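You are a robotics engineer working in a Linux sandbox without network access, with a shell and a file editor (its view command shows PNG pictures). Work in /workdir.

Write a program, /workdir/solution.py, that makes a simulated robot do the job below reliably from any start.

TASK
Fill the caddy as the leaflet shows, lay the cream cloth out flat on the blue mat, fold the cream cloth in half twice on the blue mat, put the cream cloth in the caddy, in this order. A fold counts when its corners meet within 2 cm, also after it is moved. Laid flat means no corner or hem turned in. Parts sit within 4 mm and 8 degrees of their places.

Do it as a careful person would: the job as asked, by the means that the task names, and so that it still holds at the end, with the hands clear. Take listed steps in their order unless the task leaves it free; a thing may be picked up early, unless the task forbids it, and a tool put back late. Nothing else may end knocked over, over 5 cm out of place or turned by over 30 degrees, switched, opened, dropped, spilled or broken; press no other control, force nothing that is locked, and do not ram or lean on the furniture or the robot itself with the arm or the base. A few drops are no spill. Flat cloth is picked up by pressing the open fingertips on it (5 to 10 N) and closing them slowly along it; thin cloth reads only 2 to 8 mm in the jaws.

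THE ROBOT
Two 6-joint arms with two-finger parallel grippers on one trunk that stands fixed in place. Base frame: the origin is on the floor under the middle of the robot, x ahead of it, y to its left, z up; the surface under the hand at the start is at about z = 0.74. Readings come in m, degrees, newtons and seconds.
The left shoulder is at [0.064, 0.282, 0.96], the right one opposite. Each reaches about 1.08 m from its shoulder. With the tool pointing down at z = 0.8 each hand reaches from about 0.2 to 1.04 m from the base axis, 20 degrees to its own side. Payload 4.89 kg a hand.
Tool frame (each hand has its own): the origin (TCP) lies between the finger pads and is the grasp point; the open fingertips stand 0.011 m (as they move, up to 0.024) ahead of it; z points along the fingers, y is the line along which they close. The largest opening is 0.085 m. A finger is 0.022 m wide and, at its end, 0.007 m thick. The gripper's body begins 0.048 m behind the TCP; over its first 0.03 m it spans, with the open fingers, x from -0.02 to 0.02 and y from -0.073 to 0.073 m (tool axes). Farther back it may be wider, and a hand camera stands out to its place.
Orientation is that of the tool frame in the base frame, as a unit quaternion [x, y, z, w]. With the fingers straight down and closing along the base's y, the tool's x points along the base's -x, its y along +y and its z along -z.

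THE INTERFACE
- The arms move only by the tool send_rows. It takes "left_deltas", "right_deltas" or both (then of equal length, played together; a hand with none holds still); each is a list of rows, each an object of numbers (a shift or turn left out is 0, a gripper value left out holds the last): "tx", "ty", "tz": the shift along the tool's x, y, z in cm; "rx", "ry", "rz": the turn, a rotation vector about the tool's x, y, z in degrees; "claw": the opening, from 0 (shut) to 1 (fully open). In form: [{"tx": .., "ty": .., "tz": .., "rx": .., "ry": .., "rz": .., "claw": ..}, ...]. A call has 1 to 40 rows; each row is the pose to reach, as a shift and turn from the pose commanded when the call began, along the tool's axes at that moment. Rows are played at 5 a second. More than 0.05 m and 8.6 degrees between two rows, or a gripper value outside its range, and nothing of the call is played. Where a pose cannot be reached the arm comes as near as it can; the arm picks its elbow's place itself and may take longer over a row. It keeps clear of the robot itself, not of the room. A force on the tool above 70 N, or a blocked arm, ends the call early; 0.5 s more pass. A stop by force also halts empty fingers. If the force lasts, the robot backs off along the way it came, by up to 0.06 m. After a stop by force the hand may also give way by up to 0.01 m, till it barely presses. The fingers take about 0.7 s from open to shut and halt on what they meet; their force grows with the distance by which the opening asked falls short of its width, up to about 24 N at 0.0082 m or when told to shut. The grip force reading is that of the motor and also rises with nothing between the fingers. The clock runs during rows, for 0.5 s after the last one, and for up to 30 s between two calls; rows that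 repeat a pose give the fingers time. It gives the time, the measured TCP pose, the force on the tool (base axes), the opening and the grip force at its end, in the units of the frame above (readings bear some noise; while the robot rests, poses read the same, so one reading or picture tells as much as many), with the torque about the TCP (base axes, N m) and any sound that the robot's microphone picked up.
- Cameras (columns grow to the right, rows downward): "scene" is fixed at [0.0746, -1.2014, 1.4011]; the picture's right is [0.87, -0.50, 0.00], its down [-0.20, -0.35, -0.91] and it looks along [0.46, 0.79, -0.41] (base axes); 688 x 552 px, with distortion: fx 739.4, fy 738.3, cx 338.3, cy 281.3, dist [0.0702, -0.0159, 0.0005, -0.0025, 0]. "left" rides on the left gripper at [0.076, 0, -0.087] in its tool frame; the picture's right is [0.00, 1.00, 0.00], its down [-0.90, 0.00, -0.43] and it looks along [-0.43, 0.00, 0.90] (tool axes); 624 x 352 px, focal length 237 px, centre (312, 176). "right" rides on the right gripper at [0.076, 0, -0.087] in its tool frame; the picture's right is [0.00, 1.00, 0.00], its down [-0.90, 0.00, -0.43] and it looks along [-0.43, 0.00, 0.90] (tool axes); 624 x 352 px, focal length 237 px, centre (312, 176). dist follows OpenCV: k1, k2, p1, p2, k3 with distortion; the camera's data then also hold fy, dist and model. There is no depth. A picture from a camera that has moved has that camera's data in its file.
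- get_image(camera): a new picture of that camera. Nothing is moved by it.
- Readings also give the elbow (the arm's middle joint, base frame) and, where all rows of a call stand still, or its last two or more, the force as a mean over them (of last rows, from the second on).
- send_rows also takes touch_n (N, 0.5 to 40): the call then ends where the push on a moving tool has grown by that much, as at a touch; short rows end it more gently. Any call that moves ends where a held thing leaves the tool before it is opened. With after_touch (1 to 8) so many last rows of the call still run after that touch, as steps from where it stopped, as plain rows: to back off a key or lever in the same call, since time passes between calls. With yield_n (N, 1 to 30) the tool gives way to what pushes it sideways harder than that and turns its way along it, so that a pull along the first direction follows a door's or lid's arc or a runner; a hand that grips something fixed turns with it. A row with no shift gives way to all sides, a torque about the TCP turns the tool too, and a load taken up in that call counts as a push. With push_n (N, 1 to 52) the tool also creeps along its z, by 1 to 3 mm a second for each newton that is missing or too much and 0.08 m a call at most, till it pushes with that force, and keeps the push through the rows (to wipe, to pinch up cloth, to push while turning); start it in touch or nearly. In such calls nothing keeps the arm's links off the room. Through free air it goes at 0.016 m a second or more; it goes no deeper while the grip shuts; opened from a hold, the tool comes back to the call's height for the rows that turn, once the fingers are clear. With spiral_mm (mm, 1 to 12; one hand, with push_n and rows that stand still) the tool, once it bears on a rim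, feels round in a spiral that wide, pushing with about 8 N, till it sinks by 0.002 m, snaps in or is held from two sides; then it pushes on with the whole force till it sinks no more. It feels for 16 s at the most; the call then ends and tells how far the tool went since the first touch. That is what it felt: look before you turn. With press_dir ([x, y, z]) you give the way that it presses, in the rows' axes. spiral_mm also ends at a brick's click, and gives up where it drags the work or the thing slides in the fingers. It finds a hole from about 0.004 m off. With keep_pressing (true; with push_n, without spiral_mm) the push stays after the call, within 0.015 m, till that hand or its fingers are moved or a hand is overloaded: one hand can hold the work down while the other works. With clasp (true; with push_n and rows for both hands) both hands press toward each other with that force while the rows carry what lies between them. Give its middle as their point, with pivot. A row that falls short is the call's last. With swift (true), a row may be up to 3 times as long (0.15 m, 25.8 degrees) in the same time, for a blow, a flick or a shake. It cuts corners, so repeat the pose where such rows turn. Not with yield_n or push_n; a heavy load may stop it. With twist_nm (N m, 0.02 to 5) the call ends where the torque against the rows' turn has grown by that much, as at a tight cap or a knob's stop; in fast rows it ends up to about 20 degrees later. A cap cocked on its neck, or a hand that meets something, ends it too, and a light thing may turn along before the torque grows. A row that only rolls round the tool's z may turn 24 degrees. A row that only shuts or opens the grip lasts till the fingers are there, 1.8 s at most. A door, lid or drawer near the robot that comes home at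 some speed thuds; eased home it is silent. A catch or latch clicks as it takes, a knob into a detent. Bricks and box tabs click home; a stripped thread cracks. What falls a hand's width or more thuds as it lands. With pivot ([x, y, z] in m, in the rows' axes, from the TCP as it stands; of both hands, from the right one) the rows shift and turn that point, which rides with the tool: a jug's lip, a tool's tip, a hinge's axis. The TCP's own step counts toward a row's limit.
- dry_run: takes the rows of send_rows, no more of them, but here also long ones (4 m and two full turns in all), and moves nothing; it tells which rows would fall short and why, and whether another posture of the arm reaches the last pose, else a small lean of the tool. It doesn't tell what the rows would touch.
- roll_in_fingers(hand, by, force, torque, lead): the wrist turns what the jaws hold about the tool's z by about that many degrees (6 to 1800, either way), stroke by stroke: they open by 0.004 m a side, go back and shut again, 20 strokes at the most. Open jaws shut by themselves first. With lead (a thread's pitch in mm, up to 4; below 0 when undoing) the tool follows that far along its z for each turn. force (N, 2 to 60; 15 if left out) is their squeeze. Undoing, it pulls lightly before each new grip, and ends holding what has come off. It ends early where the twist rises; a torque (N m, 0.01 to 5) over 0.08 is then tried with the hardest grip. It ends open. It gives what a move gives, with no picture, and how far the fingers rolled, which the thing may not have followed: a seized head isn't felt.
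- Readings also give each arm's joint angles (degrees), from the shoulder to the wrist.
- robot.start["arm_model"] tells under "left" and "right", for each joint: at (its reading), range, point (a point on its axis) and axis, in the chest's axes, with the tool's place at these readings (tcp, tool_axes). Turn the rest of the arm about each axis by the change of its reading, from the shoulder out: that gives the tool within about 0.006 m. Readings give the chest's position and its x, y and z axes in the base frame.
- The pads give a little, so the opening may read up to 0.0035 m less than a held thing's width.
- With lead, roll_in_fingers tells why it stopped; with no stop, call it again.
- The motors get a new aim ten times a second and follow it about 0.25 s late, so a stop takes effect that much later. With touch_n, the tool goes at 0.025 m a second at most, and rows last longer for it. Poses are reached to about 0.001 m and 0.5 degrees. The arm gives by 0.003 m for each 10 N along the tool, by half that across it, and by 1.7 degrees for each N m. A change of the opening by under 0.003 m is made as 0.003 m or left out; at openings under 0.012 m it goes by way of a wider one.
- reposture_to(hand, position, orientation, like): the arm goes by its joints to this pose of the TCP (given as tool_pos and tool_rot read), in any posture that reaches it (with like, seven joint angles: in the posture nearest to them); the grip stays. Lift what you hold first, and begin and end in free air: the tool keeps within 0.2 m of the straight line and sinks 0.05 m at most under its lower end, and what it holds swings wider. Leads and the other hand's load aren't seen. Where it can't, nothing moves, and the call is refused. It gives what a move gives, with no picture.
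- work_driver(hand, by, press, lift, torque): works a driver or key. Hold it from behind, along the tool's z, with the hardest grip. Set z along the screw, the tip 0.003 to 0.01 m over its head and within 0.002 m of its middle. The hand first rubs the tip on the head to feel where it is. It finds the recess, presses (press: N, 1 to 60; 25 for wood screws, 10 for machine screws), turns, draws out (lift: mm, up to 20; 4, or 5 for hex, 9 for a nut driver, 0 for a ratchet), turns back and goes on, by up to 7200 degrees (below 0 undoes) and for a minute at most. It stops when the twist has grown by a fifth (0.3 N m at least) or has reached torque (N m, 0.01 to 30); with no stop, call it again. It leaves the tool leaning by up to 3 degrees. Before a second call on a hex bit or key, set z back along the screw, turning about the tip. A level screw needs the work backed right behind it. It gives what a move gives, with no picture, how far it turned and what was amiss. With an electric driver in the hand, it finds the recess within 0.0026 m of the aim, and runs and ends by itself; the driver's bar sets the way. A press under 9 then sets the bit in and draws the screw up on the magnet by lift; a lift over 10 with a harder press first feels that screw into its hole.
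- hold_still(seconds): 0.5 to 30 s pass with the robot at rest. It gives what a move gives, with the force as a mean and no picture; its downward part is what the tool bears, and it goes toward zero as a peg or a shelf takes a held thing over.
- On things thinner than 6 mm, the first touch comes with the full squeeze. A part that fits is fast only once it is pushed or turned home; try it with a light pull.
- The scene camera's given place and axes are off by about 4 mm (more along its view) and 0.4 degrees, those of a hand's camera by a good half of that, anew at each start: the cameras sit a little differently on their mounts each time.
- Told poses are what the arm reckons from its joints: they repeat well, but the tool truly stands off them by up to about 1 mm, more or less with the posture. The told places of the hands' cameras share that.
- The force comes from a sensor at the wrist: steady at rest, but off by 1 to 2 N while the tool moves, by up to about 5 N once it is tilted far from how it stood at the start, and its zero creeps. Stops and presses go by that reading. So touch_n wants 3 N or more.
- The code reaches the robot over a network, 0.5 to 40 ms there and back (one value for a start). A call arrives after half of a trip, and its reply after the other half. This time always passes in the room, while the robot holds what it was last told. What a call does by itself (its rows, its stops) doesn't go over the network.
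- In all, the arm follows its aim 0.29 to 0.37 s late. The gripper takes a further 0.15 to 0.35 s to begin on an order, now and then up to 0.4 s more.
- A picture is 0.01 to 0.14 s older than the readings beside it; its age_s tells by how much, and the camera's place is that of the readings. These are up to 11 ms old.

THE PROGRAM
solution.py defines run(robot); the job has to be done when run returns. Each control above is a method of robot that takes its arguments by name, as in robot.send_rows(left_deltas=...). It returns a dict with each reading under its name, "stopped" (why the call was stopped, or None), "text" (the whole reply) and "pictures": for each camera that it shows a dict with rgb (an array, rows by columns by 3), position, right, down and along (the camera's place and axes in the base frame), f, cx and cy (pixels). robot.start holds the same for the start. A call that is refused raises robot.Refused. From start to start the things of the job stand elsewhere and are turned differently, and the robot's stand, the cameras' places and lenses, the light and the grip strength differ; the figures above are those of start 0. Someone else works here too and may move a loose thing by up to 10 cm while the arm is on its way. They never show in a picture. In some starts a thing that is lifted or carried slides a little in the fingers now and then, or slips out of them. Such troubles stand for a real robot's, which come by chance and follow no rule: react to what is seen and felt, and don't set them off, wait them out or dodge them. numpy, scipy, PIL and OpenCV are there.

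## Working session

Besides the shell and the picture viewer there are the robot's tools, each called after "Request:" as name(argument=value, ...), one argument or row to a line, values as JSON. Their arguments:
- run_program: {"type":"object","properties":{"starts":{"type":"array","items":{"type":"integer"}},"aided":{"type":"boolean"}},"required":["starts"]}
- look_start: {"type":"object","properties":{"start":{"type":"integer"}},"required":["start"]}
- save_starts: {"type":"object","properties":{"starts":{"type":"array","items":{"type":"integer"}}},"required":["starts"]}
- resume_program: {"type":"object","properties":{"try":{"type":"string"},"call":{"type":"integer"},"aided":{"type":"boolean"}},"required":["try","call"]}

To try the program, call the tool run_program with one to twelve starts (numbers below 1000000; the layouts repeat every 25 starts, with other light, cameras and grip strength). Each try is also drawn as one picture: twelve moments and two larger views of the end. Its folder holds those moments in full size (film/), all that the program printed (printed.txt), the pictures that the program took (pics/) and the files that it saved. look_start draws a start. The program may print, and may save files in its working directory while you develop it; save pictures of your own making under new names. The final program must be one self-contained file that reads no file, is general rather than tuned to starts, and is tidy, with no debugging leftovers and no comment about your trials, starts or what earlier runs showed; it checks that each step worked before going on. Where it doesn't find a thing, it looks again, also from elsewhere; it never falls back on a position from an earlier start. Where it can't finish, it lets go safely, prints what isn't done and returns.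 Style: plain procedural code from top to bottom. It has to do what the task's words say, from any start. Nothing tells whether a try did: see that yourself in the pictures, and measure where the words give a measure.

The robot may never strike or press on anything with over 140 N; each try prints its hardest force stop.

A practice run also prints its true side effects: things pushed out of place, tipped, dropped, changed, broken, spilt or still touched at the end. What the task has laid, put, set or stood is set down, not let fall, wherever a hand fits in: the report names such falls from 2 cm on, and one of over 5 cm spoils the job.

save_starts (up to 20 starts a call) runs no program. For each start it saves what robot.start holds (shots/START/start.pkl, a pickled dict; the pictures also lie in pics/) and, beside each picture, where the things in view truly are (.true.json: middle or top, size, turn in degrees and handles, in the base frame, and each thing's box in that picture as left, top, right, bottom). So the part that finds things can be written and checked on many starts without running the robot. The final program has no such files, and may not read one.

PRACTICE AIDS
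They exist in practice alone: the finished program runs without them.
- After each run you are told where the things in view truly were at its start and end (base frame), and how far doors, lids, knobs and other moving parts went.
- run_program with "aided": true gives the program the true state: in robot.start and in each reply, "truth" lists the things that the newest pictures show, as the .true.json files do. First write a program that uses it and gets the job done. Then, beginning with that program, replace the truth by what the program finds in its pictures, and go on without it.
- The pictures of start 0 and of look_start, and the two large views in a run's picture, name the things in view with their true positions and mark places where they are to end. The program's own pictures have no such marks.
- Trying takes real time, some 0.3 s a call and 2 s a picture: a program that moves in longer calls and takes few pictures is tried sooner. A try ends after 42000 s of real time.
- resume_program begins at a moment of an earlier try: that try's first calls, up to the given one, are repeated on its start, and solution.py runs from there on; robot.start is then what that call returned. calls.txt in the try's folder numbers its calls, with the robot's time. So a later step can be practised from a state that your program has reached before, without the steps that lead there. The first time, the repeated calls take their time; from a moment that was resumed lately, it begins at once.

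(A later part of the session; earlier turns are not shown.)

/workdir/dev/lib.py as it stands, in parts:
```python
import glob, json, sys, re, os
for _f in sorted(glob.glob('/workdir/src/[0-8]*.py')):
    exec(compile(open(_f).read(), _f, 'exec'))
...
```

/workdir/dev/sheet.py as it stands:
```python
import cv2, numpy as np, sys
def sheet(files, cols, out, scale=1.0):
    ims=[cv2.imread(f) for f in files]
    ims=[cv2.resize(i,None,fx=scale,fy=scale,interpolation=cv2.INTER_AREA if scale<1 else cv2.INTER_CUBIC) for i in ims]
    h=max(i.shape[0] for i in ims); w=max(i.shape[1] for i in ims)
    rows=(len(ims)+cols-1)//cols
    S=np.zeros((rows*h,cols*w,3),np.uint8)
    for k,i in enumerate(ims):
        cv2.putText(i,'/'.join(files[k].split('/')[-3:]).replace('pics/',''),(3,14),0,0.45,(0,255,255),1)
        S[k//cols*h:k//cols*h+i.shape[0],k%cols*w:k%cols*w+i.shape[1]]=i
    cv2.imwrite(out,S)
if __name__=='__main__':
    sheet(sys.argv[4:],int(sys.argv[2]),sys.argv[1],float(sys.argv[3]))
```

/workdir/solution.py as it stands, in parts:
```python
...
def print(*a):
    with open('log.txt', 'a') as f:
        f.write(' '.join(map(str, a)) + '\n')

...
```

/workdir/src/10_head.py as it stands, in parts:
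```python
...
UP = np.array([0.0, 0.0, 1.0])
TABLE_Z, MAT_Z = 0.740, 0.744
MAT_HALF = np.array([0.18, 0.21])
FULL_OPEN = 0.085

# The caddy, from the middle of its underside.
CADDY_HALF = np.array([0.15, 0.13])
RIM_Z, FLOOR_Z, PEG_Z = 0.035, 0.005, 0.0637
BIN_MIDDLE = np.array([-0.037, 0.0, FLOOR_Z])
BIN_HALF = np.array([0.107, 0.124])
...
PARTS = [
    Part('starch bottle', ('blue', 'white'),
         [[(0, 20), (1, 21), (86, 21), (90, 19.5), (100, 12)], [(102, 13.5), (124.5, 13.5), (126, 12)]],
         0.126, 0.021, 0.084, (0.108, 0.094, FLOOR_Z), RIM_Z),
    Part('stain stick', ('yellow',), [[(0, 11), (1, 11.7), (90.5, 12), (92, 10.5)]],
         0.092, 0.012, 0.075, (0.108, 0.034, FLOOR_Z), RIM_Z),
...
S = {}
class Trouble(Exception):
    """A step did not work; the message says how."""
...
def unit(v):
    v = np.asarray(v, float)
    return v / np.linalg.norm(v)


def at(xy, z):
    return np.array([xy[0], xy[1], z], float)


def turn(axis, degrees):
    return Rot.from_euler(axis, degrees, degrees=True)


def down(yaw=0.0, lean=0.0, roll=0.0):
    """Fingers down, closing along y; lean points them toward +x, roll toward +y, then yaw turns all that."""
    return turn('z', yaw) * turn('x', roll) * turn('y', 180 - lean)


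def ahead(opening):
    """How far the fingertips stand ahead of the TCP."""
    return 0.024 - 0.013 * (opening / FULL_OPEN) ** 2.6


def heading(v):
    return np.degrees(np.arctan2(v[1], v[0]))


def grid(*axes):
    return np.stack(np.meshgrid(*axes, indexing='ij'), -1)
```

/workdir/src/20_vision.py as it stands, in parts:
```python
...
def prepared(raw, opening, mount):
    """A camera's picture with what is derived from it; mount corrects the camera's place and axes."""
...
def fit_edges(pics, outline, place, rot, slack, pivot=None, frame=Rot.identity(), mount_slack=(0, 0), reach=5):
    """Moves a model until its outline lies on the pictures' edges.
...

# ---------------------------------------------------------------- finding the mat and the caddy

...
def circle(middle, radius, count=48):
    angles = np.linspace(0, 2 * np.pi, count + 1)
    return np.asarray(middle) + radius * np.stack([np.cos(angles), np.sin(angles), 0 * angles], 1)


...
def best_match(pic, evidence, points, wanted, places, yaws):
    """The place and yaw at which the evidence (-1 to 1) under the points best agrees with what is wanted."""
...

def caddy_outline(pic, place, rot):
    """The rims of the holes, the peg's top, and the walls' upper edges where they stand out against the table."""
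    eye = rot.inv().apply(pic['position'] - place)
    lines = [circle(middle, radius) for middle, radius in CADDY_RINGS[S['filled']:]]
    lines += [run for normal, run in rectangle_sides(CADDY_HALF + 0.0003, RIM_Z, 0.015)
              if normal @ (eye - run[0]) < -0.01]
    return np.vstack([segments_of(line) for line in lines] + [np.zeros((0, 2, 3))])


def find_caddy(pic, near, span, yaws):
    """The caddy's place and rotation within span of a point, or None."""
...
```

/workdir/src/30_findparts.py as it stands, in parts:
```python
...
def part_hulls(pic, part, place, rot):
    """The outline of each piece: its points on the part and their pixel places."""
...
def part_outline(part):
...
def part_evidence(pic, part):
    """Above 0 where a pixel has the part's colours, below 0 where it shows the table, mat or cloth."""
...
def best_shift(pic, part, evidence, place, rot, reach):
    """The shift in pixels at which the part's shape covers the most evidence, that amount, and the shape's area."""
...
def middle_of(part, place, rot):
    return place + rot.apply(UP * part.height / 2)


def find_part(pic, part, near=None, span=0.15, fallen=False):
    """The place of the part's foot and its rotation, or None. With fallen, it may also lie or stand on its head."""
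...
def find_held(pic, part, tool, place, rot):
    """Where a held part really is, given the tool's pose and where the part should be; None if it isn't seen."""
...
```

```bash
cd /workdir; python3 - <<'E'
f='src/20_vision.py'; s=open(f).read()
s=s.replace("finding the mat and the caddy","finding the mat, the leaflet and the caddy")
s=s.replace('''def caddy_outline(''','''def find_leaflet(pic):
    """The middle of the leaflet's lower edge and its rotation, or None."""
    up_the_face = LEAFLET_SLOPE * np.linspace(0.01, 0.15, 8)[:, None]
    lower, sides = np.outer(np.linspace(-0.2, 0.2, 21), (0, 1, 0)), []
    for sign in (-1, 1):
        sides.append([up_the_face + (0, sign * (LEAFLET_HALF + gap), 0) for gap in (-0.006, 0.01)])
    inner = np.vstack([lower + LEAFLET_SLOPE * 0.006] + [side[0] for side in sides])
    outer = np.vstack([lower - (0.008, 0, 0)] + [side[1] for side in sides])
    places = at(S['mat'], TABLE_Z) + grid(np.arange(0.16, 0.36, 0.004), np.arange(-0.35, 0.25, 0.006), [0]).reshape(-1, 3)
    evidence = 1 - 2 * (pic['maps']['table'] + pic['maps']['mat'])
    place, rot, score = best_match(pic, evidence, np.vstack([inner, outer]),
                                   np.r_[np.ones(len(inner)), -np.ones(len(outer))], places, np.arange(-30, 31, 2))
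    return (place, rot) if score > 0.4 else None


def caddy_outline(''')
open(f,'w').write(s)
f='src/10_head.py'; s=open(f).read()
s=s.replace('''FULL_OPEN = 0.085
''','''LEAFLET_HALF, LEAFLET_SLOPE = 0.21, np.array([0.45, 0.0, 0.893])
FULL_OPEN = 0.085
HANDS = {'left': 1, 'right': -1}
''')
open(f,'w').write(s)
f='src/30_findparts.py'; s=open(f).read()
s+='''

def without(pic, part, place, rot):
    """The picture with a part's shape counted as hidden."""
    clear = pic['clear'].copy()
    for _, uv in part_hulls(pic, part, place, rot):
        cv2.fillConvexPoly(clear, np.int32(uv), 0)
        cv2.polylines(clear, [np.int32(uv)], True, 0, 7)
    return dict(pic, clear=clear)


def seat_of(part):
    place, rot = S['caddy']
    return place + rot.apply(part.seat)


def is_seated(pic, part):
    shift, score, area = best_shift(pic, part, part_evidence(pic, part), seat_of(part), Rot.identity(), 0)
    log('seated?', part.name, score / area)
    return score / area > 0.15
'''
open(f,'w').write(s)
E
cat > src/40_motion.py <<'E'


# ---------------------------------------------------------------- moving

def reading(hand, name):
    return np.array(S['now'][f'{hand}_{name}'], float)


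def pose(hand):
    return reading(hand, 'tool_pos'), Rot.from_quat(reading(hand, 'tool_rot'))


def width(hand):
    return float(reading(hand, 'gripper_width'))


def play(paths, **options):
    """Plays rows of (place, rotation, opening) for one or both hands. Tells whether it ended on a touch."""
    count = max(len(path) for path in paths.values())
    for first in range(0, count, 40):
        for hand, path in paths.items():
            tcp, axes = pose(hand)
            options[hand + '_deltas'] = rows = []
            for k in range(first, min(first + 40, count)):
                place, rot, opening = path[min(k, len(path) - 1)]
                numbers = *axes.inv().apply(place - tcp) * 100, *(axes.inv() * rot).as_rotvec(degrees=True)
                rows.append(dict(zip(('tx', 'ty', 'tz', 'rx', 'ry', 'rz'), map(float, numbers))))
                if opening is not None:
                    rows[-1]['claw'] = float(np.clip(opening / FULL_OPEN, 0, 1))
        try:
            S['now'] = S['robot'].send_rows(**options)
        except S['robot'].Refused as refusal:
            raise Trouble(f'a move was refused: {refusal}')
        stopped = S['now']['stopped']
        if stopped and 'as much as was asked' in stopped:
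            return True
        if stopped:
            raise Trouble(stopped)
    return False


def move(goals, step=0.045, **options):
    """Takes one or both hands along straight lines through lists of (place, rotation, opening).

    None keeps a value. Tells whether the move ended on a touch."""
    paths = {hand: [(*pose(hand), None)] for hand in goals}
    for k in range(max(len(way) for way in goals.values())):
        legs = {}
        for hand, way in goals.items():
            (start, before, _), (place, rot, opening) = paths[hand][-1], way[min(k, len(way) - 1)]
            turns = [(down().inv() * r).as_rotvec(degrees=True) for r in (before, before if rot is None else rot)]
            legs[hand] = np.array([start, start if place is None else place]), np.array(turns), opening
        count = 1 + int(max(max(np.linalg.norm(places[1] - places[0]) / step, np.linalg.norm(turns[1] - turns[0]) / 8)
                            for places, turns, _ in legs.values()))
        for hand, (places, turns, opening) in legs.items():
            paths[hand] += [(place, down() * Rot.from_rotvec(twist, degrees=True), opening) for place, twist
                            in zip(np.linspace(*places, count + 1)[1:], np.linspace(*turns, count + 1)[1:])]
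    if play({hand: path[1:] for hand, path in paths.items()}, **options):
        return True
    for hand, path in paths.items():
        miss = (pose(hand)[0] - path[-1][0])[:2 if 'push_n' in options else 3]
        if np.linalg.norm(miss) > 0.012:
            log('short', hand, miss, S['now']['text'][:300])
            raise Trouble(f'the {hand} hand fell short of its goal')
    return False


def stay(hand, opening, rows=3):
    return [(*pose(hand), opening)] * rows


def way_to(hand, place, rot, opening, height=0.94):
    """Waypoints that lead up, across in front of the leaflet, and down to a pose."""
    start = pose(hand)[0]
    if np.linalg.norm((place - start)[:2]) < 0.02 and (pose(hand)[1].inv() * rot).magnitude() < 0.1:
        return [(place, rot, opening)]
    first, last = (at(p, max(p[2], height)) for p in (start, place))
    front = S['mat'][0] + 0.16 if 'mat' in S else np.inf
    before, after = (np.minimum(p, (front, np.inf, np.inf)) for p in (first, last))
    return [(first, None, None), (before, None, opening), (after, rot, opening), (last, rot, opening),
            (place, rot, opening)]


def send(hand, place, rot, opening=FULL_OPEN):
    """Takes a hand to a pose and the other one out of its way."""
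    other = 'left' if hand == 'right' else 'right'
    goals = {hand: way_to(hand, place, rot, opening)}
    side = HANDS[other]
    if side * (pose(other)[0][1] - place[1]) < 0.33 or pose(other)[0][2] < 0.92:
        y = side * max(side * pose(other)[0][1], side * place[1] + 0.36)
        goals[other] = way_to(other, np.array([0.56, np.clip(y, -0.62, 0.52), 0.98]), down(), FULL_OPEN)
    move(goals)


def look(hand):
    reply = S['robot'].get_image(camera=hand)
    S['truth'] = reply.get('truth')  # DEV
    return prepared(reply['pictures'][hand], width(hand), S['mount'][hand])


def look_from(hand, place, rot):
    send(hand, place, rot)
    return look(hand)


def reach_left(hand, place, rot):
    """By how much the arm could stretch further at this pose; below 0 where it is out of reach."""
    side, fingers = HANDS[hand], rot.apply(UP)
    wrist = place - 0.242 * fingers - (0.06, 0.42 * side, 0.96)
    bearing = np.arctan2(wrist[1], wrist[0]) + side * np.arcsin(0.133 / max(np.hypot(*wrist[:2]), 0.14))
    across = np.array([-np.sin(bearing), np.cos(bearing), 0])
    return 0.817 - np.linalg.norm(wrist - across * (wrist @ across) - 0.1 * unit(np.cross(fingers, across)))


def hand_points(opening):
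    """Points on the outside of the fingers, the gripper's body and the camera, in the tool's axes."""
    half = opening / 2
    flank = [(half, ahead(opening)), (half + 0.008, ahead(opening)), (half + 0.016, -0.015), (half + 0.03, -0.035),
             (0.073, -0.05), (0.06, -0.09)]
    return np.array([(x, side * y, z) for side in (-1, 1) for x in (-0.011, 0.011) for y, z in flank]
                    + [(x, 0, z) for x in (-0.04, 0.04) for z in (-0.08, -0.14, -0.2)]
                    + [(x, y, z) for x, z in ((0.06, -0.08), (0.095, -0.075)) for y in (-0.025, 0, 0.025)])


def clearance(points, skip=None):
    """How far the nearest of the points is from the leaflet, the caddy and the parts other than skip."""
    points = points.reshape(-1, 3)
    place, rot = S['leaflet']
    x, y, z = rot.inv().apply(points - place).T
    gaps = [np.max([z * LEAFLET_SLOPE[0] - x * LEAFLET_SLOPE[2], np.abs(y) - LEAFLET_HALF, z - 0.265], 0)]
    place, rot = S['caddy']
    local = rot.inv().apply(points - place)
    outside = (np.abs(local[:, :2]) - CADDY_HALF).max(1)
    inside = (BIN_HALF - np.abs(local - BIN_MIDDLE)[:, :2]).min(1)
    gaps.append(np.max([outside, inside, local[:, 2] - RIM_Z], 0))
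    for part in PARTS:
        if part is not skip and part.name in S['parts']:
            place, rot = S['parts'][part.name]
            x, y, z = rot.inv().apply(points - place).T
            gaps.append(np.max([np.hypot(x, y) - part.radius, z - part.height, -z], 0))
    return np.min(gaps)
E
cat > src/50_parts.py <<'E'


# ---------------------------------------------------------------- the survey

def first_found(what, find, hand, views):
    """Looks from one view after the other till find sees the thing."""
    for place, rot in views:
        found = find(look_from(hand, np.array(place), rot))
        if found is not None:
            return found
    raise Trouble(f'the {what} was not found')


def locate_caddy():
    x, y = S['mat'][:2] + (0, -0.35)
    S['caddy'] = first_found('caddy', lambda pic: find_caddy(pic, (x, y), 0.17, np.arange(-30, 31, 3)), 'right',
                             [((x + 0.04, y + dy, 1.04), down(0, lean)) for dy, lean in ((0, -20), (0.1, -20), (-0.05, -5))])


def calibrate():
    """Finds how the right camera sits on its mount from several views of the caddy."""
    place, rot = S['caddy']
    views = [((0.13, 0, 0.14), -0), ((0.11, -0.02, 0.15), -60), ((0.11, 0.03, 0.15), 90), ((0.11, 0.02, 0.15), 135)]
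    pics = [look_from('right', place + rot.apply((0.06, 0, 0.22)), down(0, -15))]
    for shift, yaw in views:
        move({'right': [(place + rot.apply(shift), down(yaw), FULL_OPEN)] * 2})
        pics.append(look('right'))
    place, rot, mount, share = fit_edges(pics, caddy_outline, place, rot, (0.005, 0.005, 0, 0, 0, 2),
                                         mount_slack=(0.003, 0.3), reach=9)
    log('calibrated', mount[:3] * 1000, np.degrees(mount[3:]), share, place)
    if share > 0.7:
        S['caddy'], S['mount']['right'] = (place, rot), mount
    return share > 0.7


def locate_mat():
    S['mat'] = first_found('mat', find_mat, 'right', [((x, y, 1.06), down(0, -20))
                                                      for x, y in ((0.72, -0.15), (0.65, -0.25), (0.78, -0.05))])


def note_parts(pic, parts, fallen=False):
    for part in parts:
        found = find_part(pic, part, fallen=fallen) if part.name not in S['parts'] else None
        if found is not None:
            S['parts'][part.name] = found
            log('  saw', part.name, found[0], found[1].apply(UP))


def table_views():
    """Views that between them show the whole table from several sides."""
    views = [('left', 0.06, 0.36, 0, 0), ('left', 0.10, 0.27, 0, 15), ('left', 0.08, 0.44, -20, 15),
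             ('left', 0.02, 0.42, 0, -20), ('right', 0.04, 0, 0, -10), ('right', 0.04, -0.35, 0, -10),
             ('left', 0.12, 0.25, 45, 10), ('left', 0.12, 0.48, -45, 10), ('right', 0.06, -0.5, 0, 15),
             ('right', 0.06, 0, 0, 20)]
    return [(hand, at(S['mat'][:2] + (x, y), 1.04), down(yaw, lean)) for hand, x, y, yaw, lean in views]


def survey():
    """Finds the mat, the caddy, the leaflet and the parts."""
    move({hand: [(at(pose(hand)[0], 1.06), None, FULL_OPEN), (np.array([0.65, 0.27 * side, 1.06]), down(), FULL_OPEN)]
          for hand, side in HANDS.items()})
    locate_mat()
    for _ in range(3):
        locate_caddy()
        if calibrate():
            break
    else:
        raise Trouble('the camera could not be set true on the caddy')
    locate_mat()
    x, y = S['mat'][:2]
    S['leaflet'] = first_found('leaflet', find_leaflet, 'right',
                               [((x + 0.03, y + dy, 1.02), down(0, 15)) for dy in (-0.05, 0.08, -0.15)])
    log('mat', S['mat'], 'leaflet', S['leaflet'][0], heading(S['leaflet'][1].apply((1, 0, 0))))
    for hand, place, rot in table_views()[:4]:
        if len(S['parts']) < len(PARTS):
            note_parts(look_from(hand, place, rot), PARTS)


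# ---------------------------------------------------------------- filling the caddy

def search(part):
    """Looks for a part from view after view, whether it stands or lies."""
    views = table_views()
    views.sort(key=lambda view: np.linalg.norm(view[1][:2] - S['lost_at'][:2]) if 'lost_at' in S else 0)
    for hand, place, rot in views:
        note_parts(look_from(hand, place, rot), [part], fallen=True)
        if part.name in S['parts']:
            return True
    return False


def gap_for(part):
    return 2 * part.radius + 0.024


def plan_grip(part, place, rot):
    """The hand and the pose with which to take a part: within reach, clear of the rest, as upright as can be."""
    axis = rot.apply(UP)
    points = hand_points(gap_for(part))
    if axis[2] > 0.7:
        grips = [(place + axis * part.grip, down(yaw, lean), abs(lean) * 2e-4 + abs(yaw - 45) * 1e-5)
                 for yaw in range(-120, 121, 15) for lean in (0, 15, 30, 40, -15, -30)]
    else:
        raise Trouble(f'the {part.name} does not stand')
    plans = []
    for hand in HANDS:
        for tcp, axes, cost in grips:
            reach = min(reach_left(hand, tcp + UP * rise, axes) for rise in (0, 0.145))
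            room = clearance(tcp + axes.apply(points) + UP * np.array([0, 0.05, 0.1])[:, None, None], part)
            direct = hand == 'right' and axes.apply(UP)[2] < -0.999 and tcp[1] < S['mat'][1] + MAT_HALF[1]
            if reach > 0 and (direct or hand == 'left' or tcp[1] < S['mat'][1]):
                plans.append((2 * min(reach, 0.015) + min(room, 0.02) - cost + 0.01 * direct, room, hand, tcp, axes, direct))
    if not plans:
        raise Trouble(f'the {part.name} is out of reach')
    best = max(plans, key=lambda plan: plan[0])
    log('  grip', best[2], best[3], 'z', best[4].apply(UP), 'yaw', heading(-best[4].apply((1, 0, 0))), 'room', best[1])
    return best[2:]


def pick_up(part):
    """Takes hold of a part after a close look at it. Gives the hand, and whether it can go straight to the caddy."""
    for _ in range(5):
        place, rot = S['parts'].pop(part.name)
        S['lost_at'] = place
        hand, tcp, axes, direct = plan_grip(part, place, rot)
        top = max(p[2] for p in (place, place + rot.apply(UP * part.height))) + 0.05
        send(hand, at(tcp, max(top, tcp[2] + 0.06)), axes, gap_for(part))
        found = find_part(look(hand), part, near=place, fallen=True)
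        if found is None:
            raise Trouble(f'the {part.name} is no longer there')
        shift = middle_of(part, *found) - middle_of(part, place, rot)
        log('  close', found[0], 'shift', shift, 'axis', found[1].apply(UP), truth_of(part, *found))
        if np.linalg.norm(shift) < 0.012 and found[1].apply(UP) @ rot.apply(UP) > 0.98:
            break
        S['parts'][part.name] = found
    else:
        raise Trouble(f'the {part.name} is seen at a new place each time')
    tcp = tcp + shift
    move({hand: [(at(tcp, pose(hand)[0][2] - 0.02), axes, None)]})
    if move({hand: [(tcp, axes, None)]}, step=0.02, touch_n=8):
        raise Trouble(f'the fingers met something on the way to the {part.name}')
    play({hand: stay(hand, 0)})
    log('  width', width(hand), reading(hand, 'finger_force'))
    if not 0.012 < width(hand) < 2 * part.radius + 0.004:
        raise Trouble(f'the {part.name} is not in the fingers')
    place, rot = found
    place = place - axes.apply((0, 1, 0)) * axes.inv().apply(middle_of(part, place, rot) - pose(hand)[0])[1]
    hold(hand, part, place, rot)
    return hand, direct


def hold(hand, part, place, rot):
    """Notes how the part sits in the hand."""
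    tcp, axes = pose(hand)
    S['held'] = hand, part, axes.inv().apply(place - tcp), axes.inv() * rot


def held_pose():
    hand, _, place, rot = S['held']
    tcp, axes = pose(hand)
    return tcp + axes.apply(place), axes * rot


def look_at_held():
    """Corrects how the part sits in the hand from a new picture; gives that picture with the part blanked."""
    hand, part = S['held'][:2]
    pic = look(hand)
    found = find_held(pic, part, pose(hand), *held_pose()) if width(hand) > 0.012 else None
    if found is None:
        raise Trouble(f'the {part.name} is not seen in the fingers')
    log('  held', (found[0] - held_pose()[0]) * 1000, found[1].apply(UP), truth_of(part, *found))
    hold(hand, part, *found)
    return without(pic, part, *found)


def upright_at(foot, yaw=None):
    """The waypoint at which the held part stands upright with its foot at a place."""
    hand, _, place, rot = S['held']
    axes = Rot.align_vectors([UP], [held_pose()[1].apply(UP)])[0] * pose(hand)[1]
    if yaw is not None:
        axes = turn('z', yaw + 90 - heading(axes.apply((0, 1, 0)))) * axes
    return foot - axes.apply(place), axes, None


def carry(foot, yaw):
    """Carries the held part, upright, to just over a place; it goes only as high as it has to."""
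    hand, part = S['held'][:2]
    start, front = held_pose()[0], S['mat'][0] + 0.16
    for rise in np.arange(0.02, 0.15, 0.025):
        z = max(start[2] + rise, foot[2])
        feet = [at(start, z), at((min(start[0], front), start[1]), z), at(foot, z)]
        way = [upright_at(feet[0]), upright_at(feet[1]), upright_at(feet[2], yaw), upright_at(foot, yaw)]
        points = [np.linspace(a + circle((0, 0, 0), part.radius, 8), b + circle((0, 0, 0), part.radius, 8), 30)
                  for a, b in zip(feet, feet[1:])]
        points += [np.linspace(*[tcp + axes.apply(hand_points(2 * part.radius)) for tcp, axes, _ in leg], 30)
                   for leg in zip(way, way[1:3])]
        if min(clearance(p[2:], part) for p in points) > 0.012:
            break
    log('  carry', rise)
    move({hand: way}, step=0.03)


def let_go(rise=0.0):
    hand, part = S['held'][:2]
    S['parts'][part.name] = held_pose()
    del S['held']
    tcp, axes = pose(hand)
    move({hand: stay(hand, gap_for(part)) + [(at(tcp, max(tcp[2] + 0.06, 0.9)), axes, None)]}, step=0.025)


def stand_on_mat():
    """Stands the held part on the middle of the mat, where both hands reach it."""
    hand, part = S['held'][:2]
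    foot = S['mat'] + (0, 0.02, 0)
    now = heading(pose(hand)[1].apply((0, 1, 0))) - 90
    yaws = sorted(range(-120, 121, 15), key=lambda yaw: abs((yaw - now + 180) % 360 - 180))
    yaw = max(yaws, key=lambda yaw: min(reach_left(hand, *upright_at(foot + UP * 0.1, yaw)[:2]), 0.01))
    other = 'left' if hand == 'right' else 'right'
    move({other: way_to(other, at((0.6, foot[1] + 0.38 * HANDS[other]), 0.98), down(), FULL_OPEN)})
    carry(foot + UP * 0.02, yaw)
    look_at_held()
    move({hand: [upright_at(foot + UP * 0.008)]})
    if not move({hand: [upright_at(foot - UP * 0.015)]}, step=0.003, touch_n=3):
        raise Trouble(f'the {part.name} did not meet the mat')
    log('  set', held_pose()[0] - foot)
    let_go()
    S['parts'][part.name] = at(S['parts'][part.name][0], MAT_Z), Rot.identity()


def aim_at_seat(part):
    """Looks at the held part and at its seat; gives the place of the seat."""
    pic = look_at_held()
    for seated in PARTS[:S['filled']]:
        if seated is not PARTS[3]:
            pic = without(pic, seated, seat_of(seated), Rot.identity())
    place, rot, _, share = fit_edges([pic], caddy_outline, *S['caddy'], (0.002, 0.002, 0, 0, 0, 0.5), reach=7)
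    log('  caddy', (place - S['caddy'][0]) * 1000, share, truth_of(None, place, rot))
    if share < 0.55:
        return None
    S['caddy'] = place, rot
    if part is PARTS[4]:
        place, rot, _, share = fit_edges([pic], part_outline(PARTS[3]), seat_of(PARTS[3]), Rot.identity(),
                                         (0.003, 0.003, 0, 0, 0, 0), reach=9)
        log('  roll', (place - seat_of(PARTS[3])) * 1000, share, truth_of(PARTS[3], place, rot))
        return at(place, seat_of(part)[2]) if share > 0.4 else None
    return seat_of(part)


def insert():
    """Puts the part in the right hand into its seat."""
    part = S['held'][1]
    mouth = TABLE_Z + part.mouth
    carry(at(seat_of(part), mouth + 0.015), 90)
    for miss in [(0, 0), (0, 0)] + list(circle((0, 0, 0), 0.0015, 6)[:6, :2]):
        for _ in range(3):
            seat = aim_at_seat(part)
            if seat is None:
                stand_on_mat()
                locate_caddy()
                raise Trouble('the caddy has been moved')
            seat[:2] += miss
            off = np.linalg.norm((held_pose()[0] - seat)[:2])
            move({'right': [upright_at(at(seat, mouth + 0.005))] * 2})
            if off < 0.001:
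                break
        tcp, axes, _ = upright_at(seat)
        touched = move({'right': [(tcp - UP * 0.006, axes, None)]}, step=0.004, touch_n=6)
        above = held_pose()[0][2] - seat[2]
        log('  down', touched, above, reading('right', 'contact_force'), reading('right', 'torque'))
        if touched and above < 0.004:
            let_go()
            return
        move({'right': [(pose('right')[0] + UP * (mouth + 0.006 - held_pose()[0][2]), None, None)]}, step=0.01)
    stand_on_mat()
    raise Trouble(f'the {part.name} does not go in')


def free_hands():
    """Sets down what is held where it is, opens the hands and lifts them."""
    for hand in HANDS:
        tcp, axes = pose(hand)
        if S.get('held', [None])[0] == hand:
            S['lost_at'] = tcp
            if width(hand) > 0.012:
                move({hand: [(at(tcp, TABLE_Z + 0.02), axes, None)]}, step=0.004, touch_n=4)
            del S['held']
        if tcp[2] < 0.92:
            opening = min(width(hand) + 0.024, FULL_OPEN)
            move({hand: stay(hand, opening) + [(at(tcp, 0.93), axes, opening)]}, step=0.025)


def put_in_caddy(part):
    for _ in range(12):
        try:
            if part.name not in S['parts'] and not search(part):
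                raise Trouble(f'the {part.name} was not found')
            hand, direct = pick_up(part)
            if not direct:
                stand_on_mat()
                continue
            insert()
            move({'right': [(pose('right')[0] + (0, -0.02, 0.02), None, FULL_OPEN)]})
            if is_seated(look('right'), part):
                S['parts'][part.name] = seat_of(part), Rot.identity()
                log('  in', truth_of(part, seat_of(part), Rot.identity()))
                return
            del S['parts'][part.name]
        except Trouble as trouble:
            log('TROUBLE', trouble, [pose(h)[0] for h in HANDS])
            free_hands()
            S['robot'].get_image(camera='scene')  # DEV
            if 'not found' in str(trouble) or 'not stand' in str(trouble): raise  # DEV
    raise Trouble(f'the {part.name} could not be put in')


def fill_caddy():
    for part in PARTS:
        log('PART', part.name)
        put_in_caddy(part)
        S['filled'] += 1
E
cat > src/90_run.py <<'E'


# ---------------------------------------------------------------- the job

def run(robot):
    S.clear()
    S.update(robot=robot, now=robot.start, mount={hand: np.zeros(6) for hand in HANDS}, parts={}, filled=0)
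    try:
        survey()
        fill_caddy()
    except Trouble as trouble:
        log('GAVE UP', trouble)
        print('Not done:', trouble)
E
cat > dev/devlog.py <<'E'


import os, time
np.set_printoptions(precision=4, suppress=True, linewidth=200)
_NAMES = {'starch bottle': 'blue starch bottle', 'stain stick': 'yellow stain stick', 'clothes brush': 'round clothes brush', 'lint roll': 'green lint roll', 'stopper': 'orange stopper'}
def log(*a):
    t = S['now']['time'] if 'now' in S else 0
    line = f'{t:6.1f} ' + ' '.join(f'{x:.4g}' if isinstance(x, float) else str(x) for x in a)
    if 'robot' in S:
        with open('log.txt', 'a') as f: f.write(line + '\n')
    elif S.get('verbose'): print(line)
def truth_of(part, place, rot):
    name = _NAMES[part.name] if part else 'caddy'
    T = [t for t in S.get('truth') or [] if t['name'] == name and 'centre' in t]
    if not T: return ''
    c = middle_of(part, place, rot) if part else place + UP * 0.032
    return f"| err {np.round((c - T[0]['centre']) * 1000, 1)} tilt {T[0]['tilt']}"
def true_cloth():
    T = [t for t in S.get('truth') or S['now'].get('truth') or [] if t['name'] == 'cream cloth']
    return T[0] if T else None
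def variant():
    return int(os.getcwd().split('start')[-1]) // 25
E
cat > dev/build.py <<'E'
"""build.py dev [extra files replacing 90_run] | build.py final"""
import glob, sys, re, ast
files = sorted(glob.glob('/workdir/src/*.py'))
if sys.argv[1] == 'dev':
    s = ''.join(open(f).read() for f in files + ['/workdir/dev/devlog.py'] + sys.argv[2:])
else:
    s = ''.join(open(f).read() for f in files)
    drop = set()
    for n in ast.walk(ast.parse(s)):
        if isinstance(n, ast.Expr) and isinstance(n.value, ast.Call) and getattr(n.value.func, 'id', '') == 'log':
            drop |= set(range(n.lineno, n.end_lineno + 1))
    s = ''.join(l for k, l in enumerate(s.splitlines(True), 1) if k not in drop and '# DEV' not in l)
compile(s, 'solution.py', 'exec')
open('/workdir/solution.py', 'w').write(s)
print(len(s.splitlines()), 'lines')
E
sed -i "s#^for _f in sorted(glob.glob('/workdir/src/\[0-8\]\*.py')):#for _f in sorted(glob.glob('/workdir/src/[0-8]*.py')) + ['/workdir/dev/devlog.py']:#" dev/lib.py; python3 dev/build.py dev; python3 -m pyflakes solution.py 2>/dev/null | head
```

```text
950 lines
```

Request:
run_program(
  starts=[0,3,5,21],
  aided=true,
)

```text
start 0: the program ran to its end; ended at 81 s after 47 calls; force stops 0; side effects: none; picture: runs/029_start0/film.png
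truly, at the start (base frame, m): blue starch bottle middle [0.763, 0.145, 0.803], turned -95.0 degrees; yellow stain stick middle [0.696, 0.334, 0.787], turned -57.0 degrees; round clothes brush middle [0.938, 0.296, 0.793], turned -40.0 degrees; green lint roll middle [0.872, 0.211, 0.79], turned 38.0 degrees; orange stopper middle [0.758, 0.224, 0.752], turned -1.0 degrees; cream cloth middle [0.574, 0.237, 0.74], its own corners [[0.449, 0.427, 0.741], [0.446, 0.09, 0.697], [0.691, 0.053, 0.745], [0.725, 0.392, 0.741]], 99% lying open; blue mat top [0.675, -0.105, 0.744], turned -90.0 degrees; caddy top [0.623, -0.475, 0.744], turned -90.0 degrees; caddy middle [0.66, -0.475, 0.772], turned -90.0 degrees
truly, at the end (base frame, m): blue starch bottle middle [0.767, -0.381, 0.808], turned -50.0 degrees; yellow stain stick middle [0.696, 0.334, 0.787], turned -57.0 degrees; round clothes brush middle [0.938, 0.296, 0.793], turned -40.0 degrees; green lint roll middle [0.872, 0.211, 0.79], turned 38.0 degrees; orange stopper middle [0.758, 0.224, 0.752], turned -1.0 degrees; cream cloth middle [0.574, 0.237, 0.74], its own corners [[0.449, 0.427, 0.741], [0.446, 0.09, 0.697], [0.691, 0.053, 0.745], [0.725, 0.392, 0.741]], 99% lying open; blue mat top [0.675, -0.105, 0.744], turned -90.0 degrees; caddy top [0.623, -0.475, 0.744], turned -90.0 degrees; caddy middle [0.66, -0.475, 0.772], turned -90.0 degrees
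Not done: the starch bottle does not stand

start 3: the program ran to its end; ended at 223 s after 140 calls; force stops 0; side effects: none; picture: runs/029_start3/film.png
truly, at the start (base frame, m): blue starch bottle middle [0.954, 0.144, 0.803], turned -94.0 degrees; yellow stain stick middle [0.859, 0.247, 0.786], turned 133.0 degrees; round clothes brush middle [0.648, 0.442, 0.793], turned -176.0 degrees; green lint roll middle [0.838, 0.319, 0.79], turned -29.0 degrees; orange stopper middle [0.938, 0.276, 0.752], turned 30.0 degrees; cream cloth middle [0.638, 0.274, 0.752], its own corners [[0.55, 0.393, 0.743], [0.557, 0.166, 0.741], [0.689, 0.156, 0.741], [0.715, 0.388, 0.741]], 41% lying open; blue mat top [0.725, -0.055, 0.744], turned -90.0 degrees; caddy top [0.673, -0.425, 0.744], turned -90.0 degrees; caddy middle [0.71, -0.425, 0.772], turned -90.0 degrees
truly, at the end (base frame, m): blue starch bottle middle [0.818, -0.331, 0.808], turned -49.0 degrees; yellow stain stick middle [0.859, 0.247, 0.786], turned 133.0 degrees; round clothes brush middle [0.648, 0.442, 0.793], turned -176.0 degrees; green lint roll middle [0.838, 0.319, 0.79], turned -29.0 degrees; orange stopper middle [0.938, 0.276, 0.752], turned 30.0 degrees; cream cloth middle [0.638, 0.274, 0.752], its own corners [[0.55, 0.393, 0.743], [0.557, 0.166, 0.741], [0.689, 0.156, 0.741], [0.715, 0.388, 0.741]], 41% lying open; blue mat top [0.725, -0.055, 0.744], turned -90.0 degrees; caddy top [0.673, -0.425, 0.744], turned -90.0 degrees; caddy middle [0.71, -0.425, 0.772], turned -90.0 degrees; leaflet middle [1.066, -0.131, 0.873], turned -103.0 degrees
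Not done: the starch bottle could not be put in

start 5: the program ran to its end; ended at 82 s after 47 calls; force stops 0; side effects: none; picture: runs/029_start5/film.png
truly, at the start (base frame, m): blue starch bottle middle [0.745, 0.168, 0.803], turned 101.0 degrees; yellow stain stick middle [0.758, 0.246, 0.786], turned 139.0 degrees; round clothes brush middle [0.694, 0.237, 0.793], turned -69.0 degrees; green lint roll middle [0.801, 0.325, 0.79], turned 36.0 degrees; orange stopper middle [0.671, 0.323, 0.752], turned -93.0 degrees; cream cloth middle [0.519, 0.226, 0.739], its own corners [[0.395, 0.396, 0.7], [0.393, 0.056, 0.717], [0.662, 0.062, 0.745], [0.645, 0.403, 0.741]], 96% lying open; blue mat top [0.625, -0.105, 0.744], turned -90.0 degrees; caddy top [0.573, -0.475, 0.744], turned -90.0 degrees; caddy middle [0.61, -0.475, 0.772], turned -90.0 degrees; leaflet middle [0.961, -0.025, 0.873], turned -99.0 degrees
truly, at the end (base frame, m): blue starch bottle middle [0.719, -0.38, 0.808], turned 147.0 degrees; yellow stain stick middle [0.758, 0.246, 0.786], turned 139.0 degrees; round clothes brush middle [0.694, 0.237, 0.793], turned -69.0 degrees; green lint roll middle [0.801, 0.325, 0.79], turned 36.0 degrees; orange stopper middle [0.671, 0.323, 0.752], turned -93.0 degrees; cream cloth middle [0.519, 0.226, 0.739], its own corners [[0.395, 0.396, 0.7], [0.393, 0.056, 0.717], [0.662, 0.062, 0.745], [0.645, 0.403, 0.741]], 96% lying open; blue mat top [0.625, -0.105, 0.744], turned -90.0 degrees; caddy top [0.573, -0.475, 0.744], turned -90.0 degrees; caddy middle [0.61, -0.475, 0.772], turned -90.0 degrees
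Not done: the starch bottle does not stand

start 21: the program ran to its end; ended at 83 s after 49 calls; force stops 0; side effects: none; picture: runs/029_start21/film.png
truly, at the start (base frame, m): blue starch bottle middle [0.934, 0.172, 0.803], turned -62.0 degrees; yellow stain stick middle [0.771, 0.436, 0.786], turned -109.0 degrees; round clothes brush middle [0.698, 0.218, 0.793], turned 28.0 degrees; green lint roll middle [0.957, 0.076, 0.79], turned -91.0 degrees; orange stopper middle [0.595, 0.416, 0.752], turned 158.0 degrees; cream cloth middle [0.522, 0.228, 0.74], its own corners [[0.395, 0.409, 0.717], [0.393, 0.069, 0.707], [0.652, 0.051, 0.745], [0.663, 0.393, 0.741]], 99% lying open; blue mat top [0.625, -0.105, 0.744], turned -90.0 degrees; caddy top [0.573, -0.475, 0.744], turned -90.0 degrees; leaflet middle [0.954, -0.219, 0.873], turned -91.0 degrees; caddy middle [0.61, -0.475, 0.772], turned -90.0 degrees
truly, at the end (base frame, m): blue starch bottle middle [0.841, -0.415, 0.761], turned 0.0 degrees; yellow stain stick middle [0.771, 0.436, 0.786], turned -109.0 degrees; round clothes brush middle [0.698, 0.218, 0.793], turned 28.0 degrees; green lint roll middle [0.957, 0.076, 0.79], turned -91.0 degrees; orange stopper middle [0.595, 0.416, 0.752], turned 158.0 degrees; cream cloth middle [0.522, 0.228, 0.74], its own corners [[0.395, 0.409, 0.717], [0.393, 0.069, 0.707], [0.652, 0.051, 0.745], [0.663, 0.393, 0.741]], 99% lying open; blue mat top [0.625, -0.105, 0.744], turned -90.0 degrees; caddy top [0.573, -0.475, 0.744], turned -90.0 degrees; caddy middle [0.61, -0.475, 0.772], turned -90.0 degrees; leaflet middle [0.955, -0.219, 0.873], turned -91.0 degrees
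Not done: the starch bottle does not stand
```

```bash
cd /workdir; for s in 0 21; do cat runs/029_start$s/log.txt | cut -c1-190; done; head -40 runs/029_start3/log.txt | tail -28| cut -c1-190; ls runs/029_start21/pics/*.png | tail -12
```

```text
  22.7 calibrated [ 0.1216  0.1659 -1.1614] [0.2985 0.1085 0.0754] 0.8729 [ 0.6602 -0.4756  0.74  ]
  30.9 mat [ 0.6748 -0.105   0.744 ] leaflet [ 0.9348 -0.137   0.74  ] 0
  33.2   saw starch bottle [0.7659 0.1457 0.74  ] [-0.0011  0.0024  1.    ]
  33.2   saw stain stick [0.6968 0.3346 0.74  ] [-0.0021  0.0004  1.    ]
  33.2   saw clothes brush [0.9384 0.2981 0.74  ] [-0.0027  0.0017  1.    ]
  33.2   saw lint roll [0.8741 0.213  0.74  ] [ 0.0007 -0.      1.    ]
  33.2   saw stopper [0.7599 0.2253 0.74  ] [0.     0.0001 1.    ]
  33.2 PART starch bottle
  33.2   grip left [0.7658 0.1458 0.824 ] z [ 0.  0. -1.] yaw 45 room 0.04171
  37.0   close [0.764  0.1471 0.74  ] shift [-0.002   0.0011  0.    ] axis [-0.0036 -0.0021  1.    ] | err [0.8 1.9 0. ] tilt 0
  44.4   width 0.0405 23.8
  47.1   carry 0.02
  50.2   held [-0.5927  1.0016 -1.3072] [ 0.0117 -0.0093  0.9999] | err [ 1.7  2.4 -0.7] tilt 1
  53.1   set [ 0.0001 -0.0002 -0.001 ]
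  55.6   grip right [ 0.6749 -0.0852  0.828 ] z [ 0.  0. -1.] yaw 45 room 0.1756
  59.4   close [ 0.6739 -0.0887  0.744 ] shift [-0.0011 -0.0037  0.    ] axis [-0.0004 -0.0025  1.    ] | err [-0.1 -0.8  0. ] tilt 0
  66.7   width 0.0405 23.3
  66.7   carry 0.02
  70.4 TROUBLE the starch bottle is not seen in the fingers [array([0.5614, 0.2754, 0.9804]), array([ 0.7676, -0.3821,  0.8722])]
  81.1   saw starch bottle [ 0.8031 -0.3617  0.766 ] [-0.8884 -0.459  -0.0001]
  81.1 TROUBLE the starch bottle does not stand [array([0.5613, 0.2755, 0.9805]), array([ 0.7145, -0.4553,  1.0402])]
  81.1 GAVE UP the starch bottle does not stand
  21.1 calibrated [1.9463 2.1561 0.3423] [0.0013 0.1155 0.0472] 0.8375 [ 0.6104 -0.475   0.74  ]
  29.3 mat [ 0.6259 -0.1045  0.744 ] leaflet [ 0.8579 -0.2205  0.74  ] 0
  31.5   saw starch bottle [0.9316 0.1728 0.7399] [-0.0014  0.0017  1.    ]
  31.5   saw stain stick [0.7708 0.4325 0.74  ] [-0.0018 -0.0015  1.    ]
  31.5   saw clothes brush [0.6977 0.2183 0.74  ] [-0.0008  0.0013  1.    ]
  31.5   saw stopper [0.5976 0.4125 0.74  ] [-0. -0.  1.]
  35.0   saw lint roll [0.9557 0.077  0.74  ] [-0.0015  0.0001  1.    ]
  35.0 PART starch bottle
  35.0   grip left [0.9315 0.1729 0.8239] z [ 0.2588  0.     -0.9659] yaw -0 room 0.02067
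  38.4   close [0.9336 0.172  0.74  ] shift [ 0.002  -0.0009  0.    ] axis [-0.0019 -0.0009  1.    ] | err [-0.5 -0.1 -0. ] tilt 0
  45.1   width 0.0401 29.0
  48.0   carry 0.02
  52.4   held [ 4.6618 -0.9071 -6.4339] [-0.0163  0.0117  0.9998] | err [ 2.6 -1.  -6. ] tilt 0
  55.7   set [ 0.0007  0.0002 -0.0062]
  58.0   grip right [ 0.6266 -0.0843  0.828 ] z [ 0.  0. -1.] yaw 45 room 0.1759
  61.7   close [ 0.623  -0.0832  0.744 ] shift [-0.0037  0.0009  0.    ] axis [-0.0019 -0.0022  1.    ] | err [-0.1 -0.4  0. ] tilt 0
  68.5   width 0.0405 28.7
  68.5   carry 0.02
  72.2   held [ -0.5018 -44.384    7.7947] [0.0032 0.41   0.9121] | err [ -0.2 -18.4   2.9] tilt 0
  72.2   caddy [ 0.0501 -0.6499  0.    ] 0.8471 | err [ 0.4 -0.6  0. ] tilt 0
  74.4 TROUBLE the starch bottle is not seen in the fingers [array([0.5588, 0.2756, 0.9802]), array([ 0.7189, -0.372 ,  0.8692])]
  83.2   saw starch bottle [ 0.8415 -0.352   0.761 ] [-0.0096 -1.      0.0004]
  83.2 TROUBLE the starch bottle does not stand [array([0.5588, 0.2756, 0.9802]), array([ 0.6663, -0.4545,  1.0402])]
  83.2 GAVE UP the starch bottle does not stand
  56.9   held [ 1.6956  0.0257 -1.9778] [-0.0168 -0.0013  0.9999] | err [-1.4  0.4 -1.8] tilt 0
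  59.9   set [ 0.0003  0.0003 -0.0016]
  62.3   grip right [ 0.7253 -0.0341  0.828 ] z [ 0.  0. -1.] yaw 45 room 0.176
  66.0   close [ 0.7243 -0.0331  0.744 ] shift [-0.001   0.0007 -0.    ] axis [-0.0007 -0.0039  1.    ] | err [-0.7  0.6 -0. ] tilt 0
  72.6   width 0.04 32.9
  72.6   carry 0.02
  76.2 TROUBLE the starch bottle is not seen in the fingers [array([0.5601, 0.3262, 0.9805]), array([ 0.8177, -0.3307,  0.8755])]
  96.9   saw starch bottle [ 0.818 -0.33   0.745] [0.0015 0.0015 1.    ]
  96.9   grip right [ 0.8182 -0.3299  0.829 ] z [ 0.  0. -1.] yaw 45 room 0.03673
 100.8 TROUBLE the starch bottle is no longer there [array([0.56  , 0.3263, 0.9805]), array([ 0.8189, -0.3297,  0.9205])]
 110.7   saw starch bottle [ 0.8183 -0.3302  0.745 ] [0.0016 0.001  1.    ]
 110.7   grip right [ 0.8184 -0.3301  0.829 ] z [ 0.  0. -1.] yaw 45 room 0.03673
 114.3 TROUBLE the starch bottle is no longer there [array([0.56  , 0.326 , 0.9807]), array([ 0.8204, -0.3297,  0.9208])]
 124.1   saw starch bottle [ 0.8181 -0.3302  0.745 ] [0.0031 0.0007 1.    ]
 124.1   grip right [ 0.8184 -0.3302  0.829 ] z [ 0.  0. -1.] yaw 45 room 0.03677
 127.9 TROUBLE the starch bottle is no longer there [array([0.56  , 0.326 , 0.9808]), array([ 0.8175, -0.3306,  0.9205])]
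 137.8   saw starch bottle [ 0.818  -0.3297  0.745 ] [0.0021 0.001  1.    ]
 137.8   grip right [ 0.8181 -0.3296  0.829 ] z [ 0.  0. -1.] yaw 45 room 0.03675
 141.3 TROUBLE the starch bottle is no longer there [array([0.56  , 0.3261, 0.9807]), array([ 0.8189, -0.3303,  0.9223])]
 151.4   saw starch bottle [ 0.818  -0.3304  0.745 ] [0.0022 0.0008 1.    ]
 151.4   grip right [ 0.8182 -0.3303  0.829 ] z [ 0.  0. -1.] yaw 45 room 0.03677
 155.0 TROUBLE the starch bottle is no longer there [array([0.5599, 0.3264, 0.9807]), array([ 0.8193, -0.3307,  0.9208])]
 164.8   saw starch bottle [ 0.8181 -0.3302  0.745 ] [0.0031 0.0001 1.    ]
 164.8   grip right [ 0.8184 -0.3302  0.829 ] z [ 0.  0. -1.] yaw 45 room 0.03678
 168.4 TROUBLE the starch bottle is no longer there [array([0.56  , 0.3262, 0.9807]), array([ 0.8189, -0.3302,  0.9205])]
 178.2   saw starch bottle [ 0.8176 -0.3297  0.745 ] [0.0022 0.0004 1.    ]
 178.2   grip right [ 0.8177 -0.3297  0.829 ] z [ 0.  0. -1.] yaw 45 room 0.03676
 181.7 TROUBLE the starch bottle is no longer there [array([0.5601, 0.3261, 0.9807]), array([ 0.8177, -0.3295,  0.9211])]
runs/029_start21/pics/021_right.png
runs/029_start21/pics/023_right.png
runs/029_start21/pics/025_left.png
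runs/029_start21/pics/028_left.png
runs/029_start21/pics/030_left.png
runs/029_start21/pics/038_left.png
runs/029_start21/pics/044_right.png
runs/029_start21/pics/051_right.png
runs/029_start21/pics/054_right.png
runs/029_start21/pics/057_scene.png
runs/029_start21/pics/059_right.png
runs/029_start21/pics/060_scene.png
```

```bash
cd /workdir; python3 dev/sheet.py view/a.png 3 1 runs/029_start21/pics/{030_left,038_left,044_right,051_right,054_right,059_right}.png $(ls runs/029_start0/pics/*right.png | tail -3)
```

```text
(no output)
```

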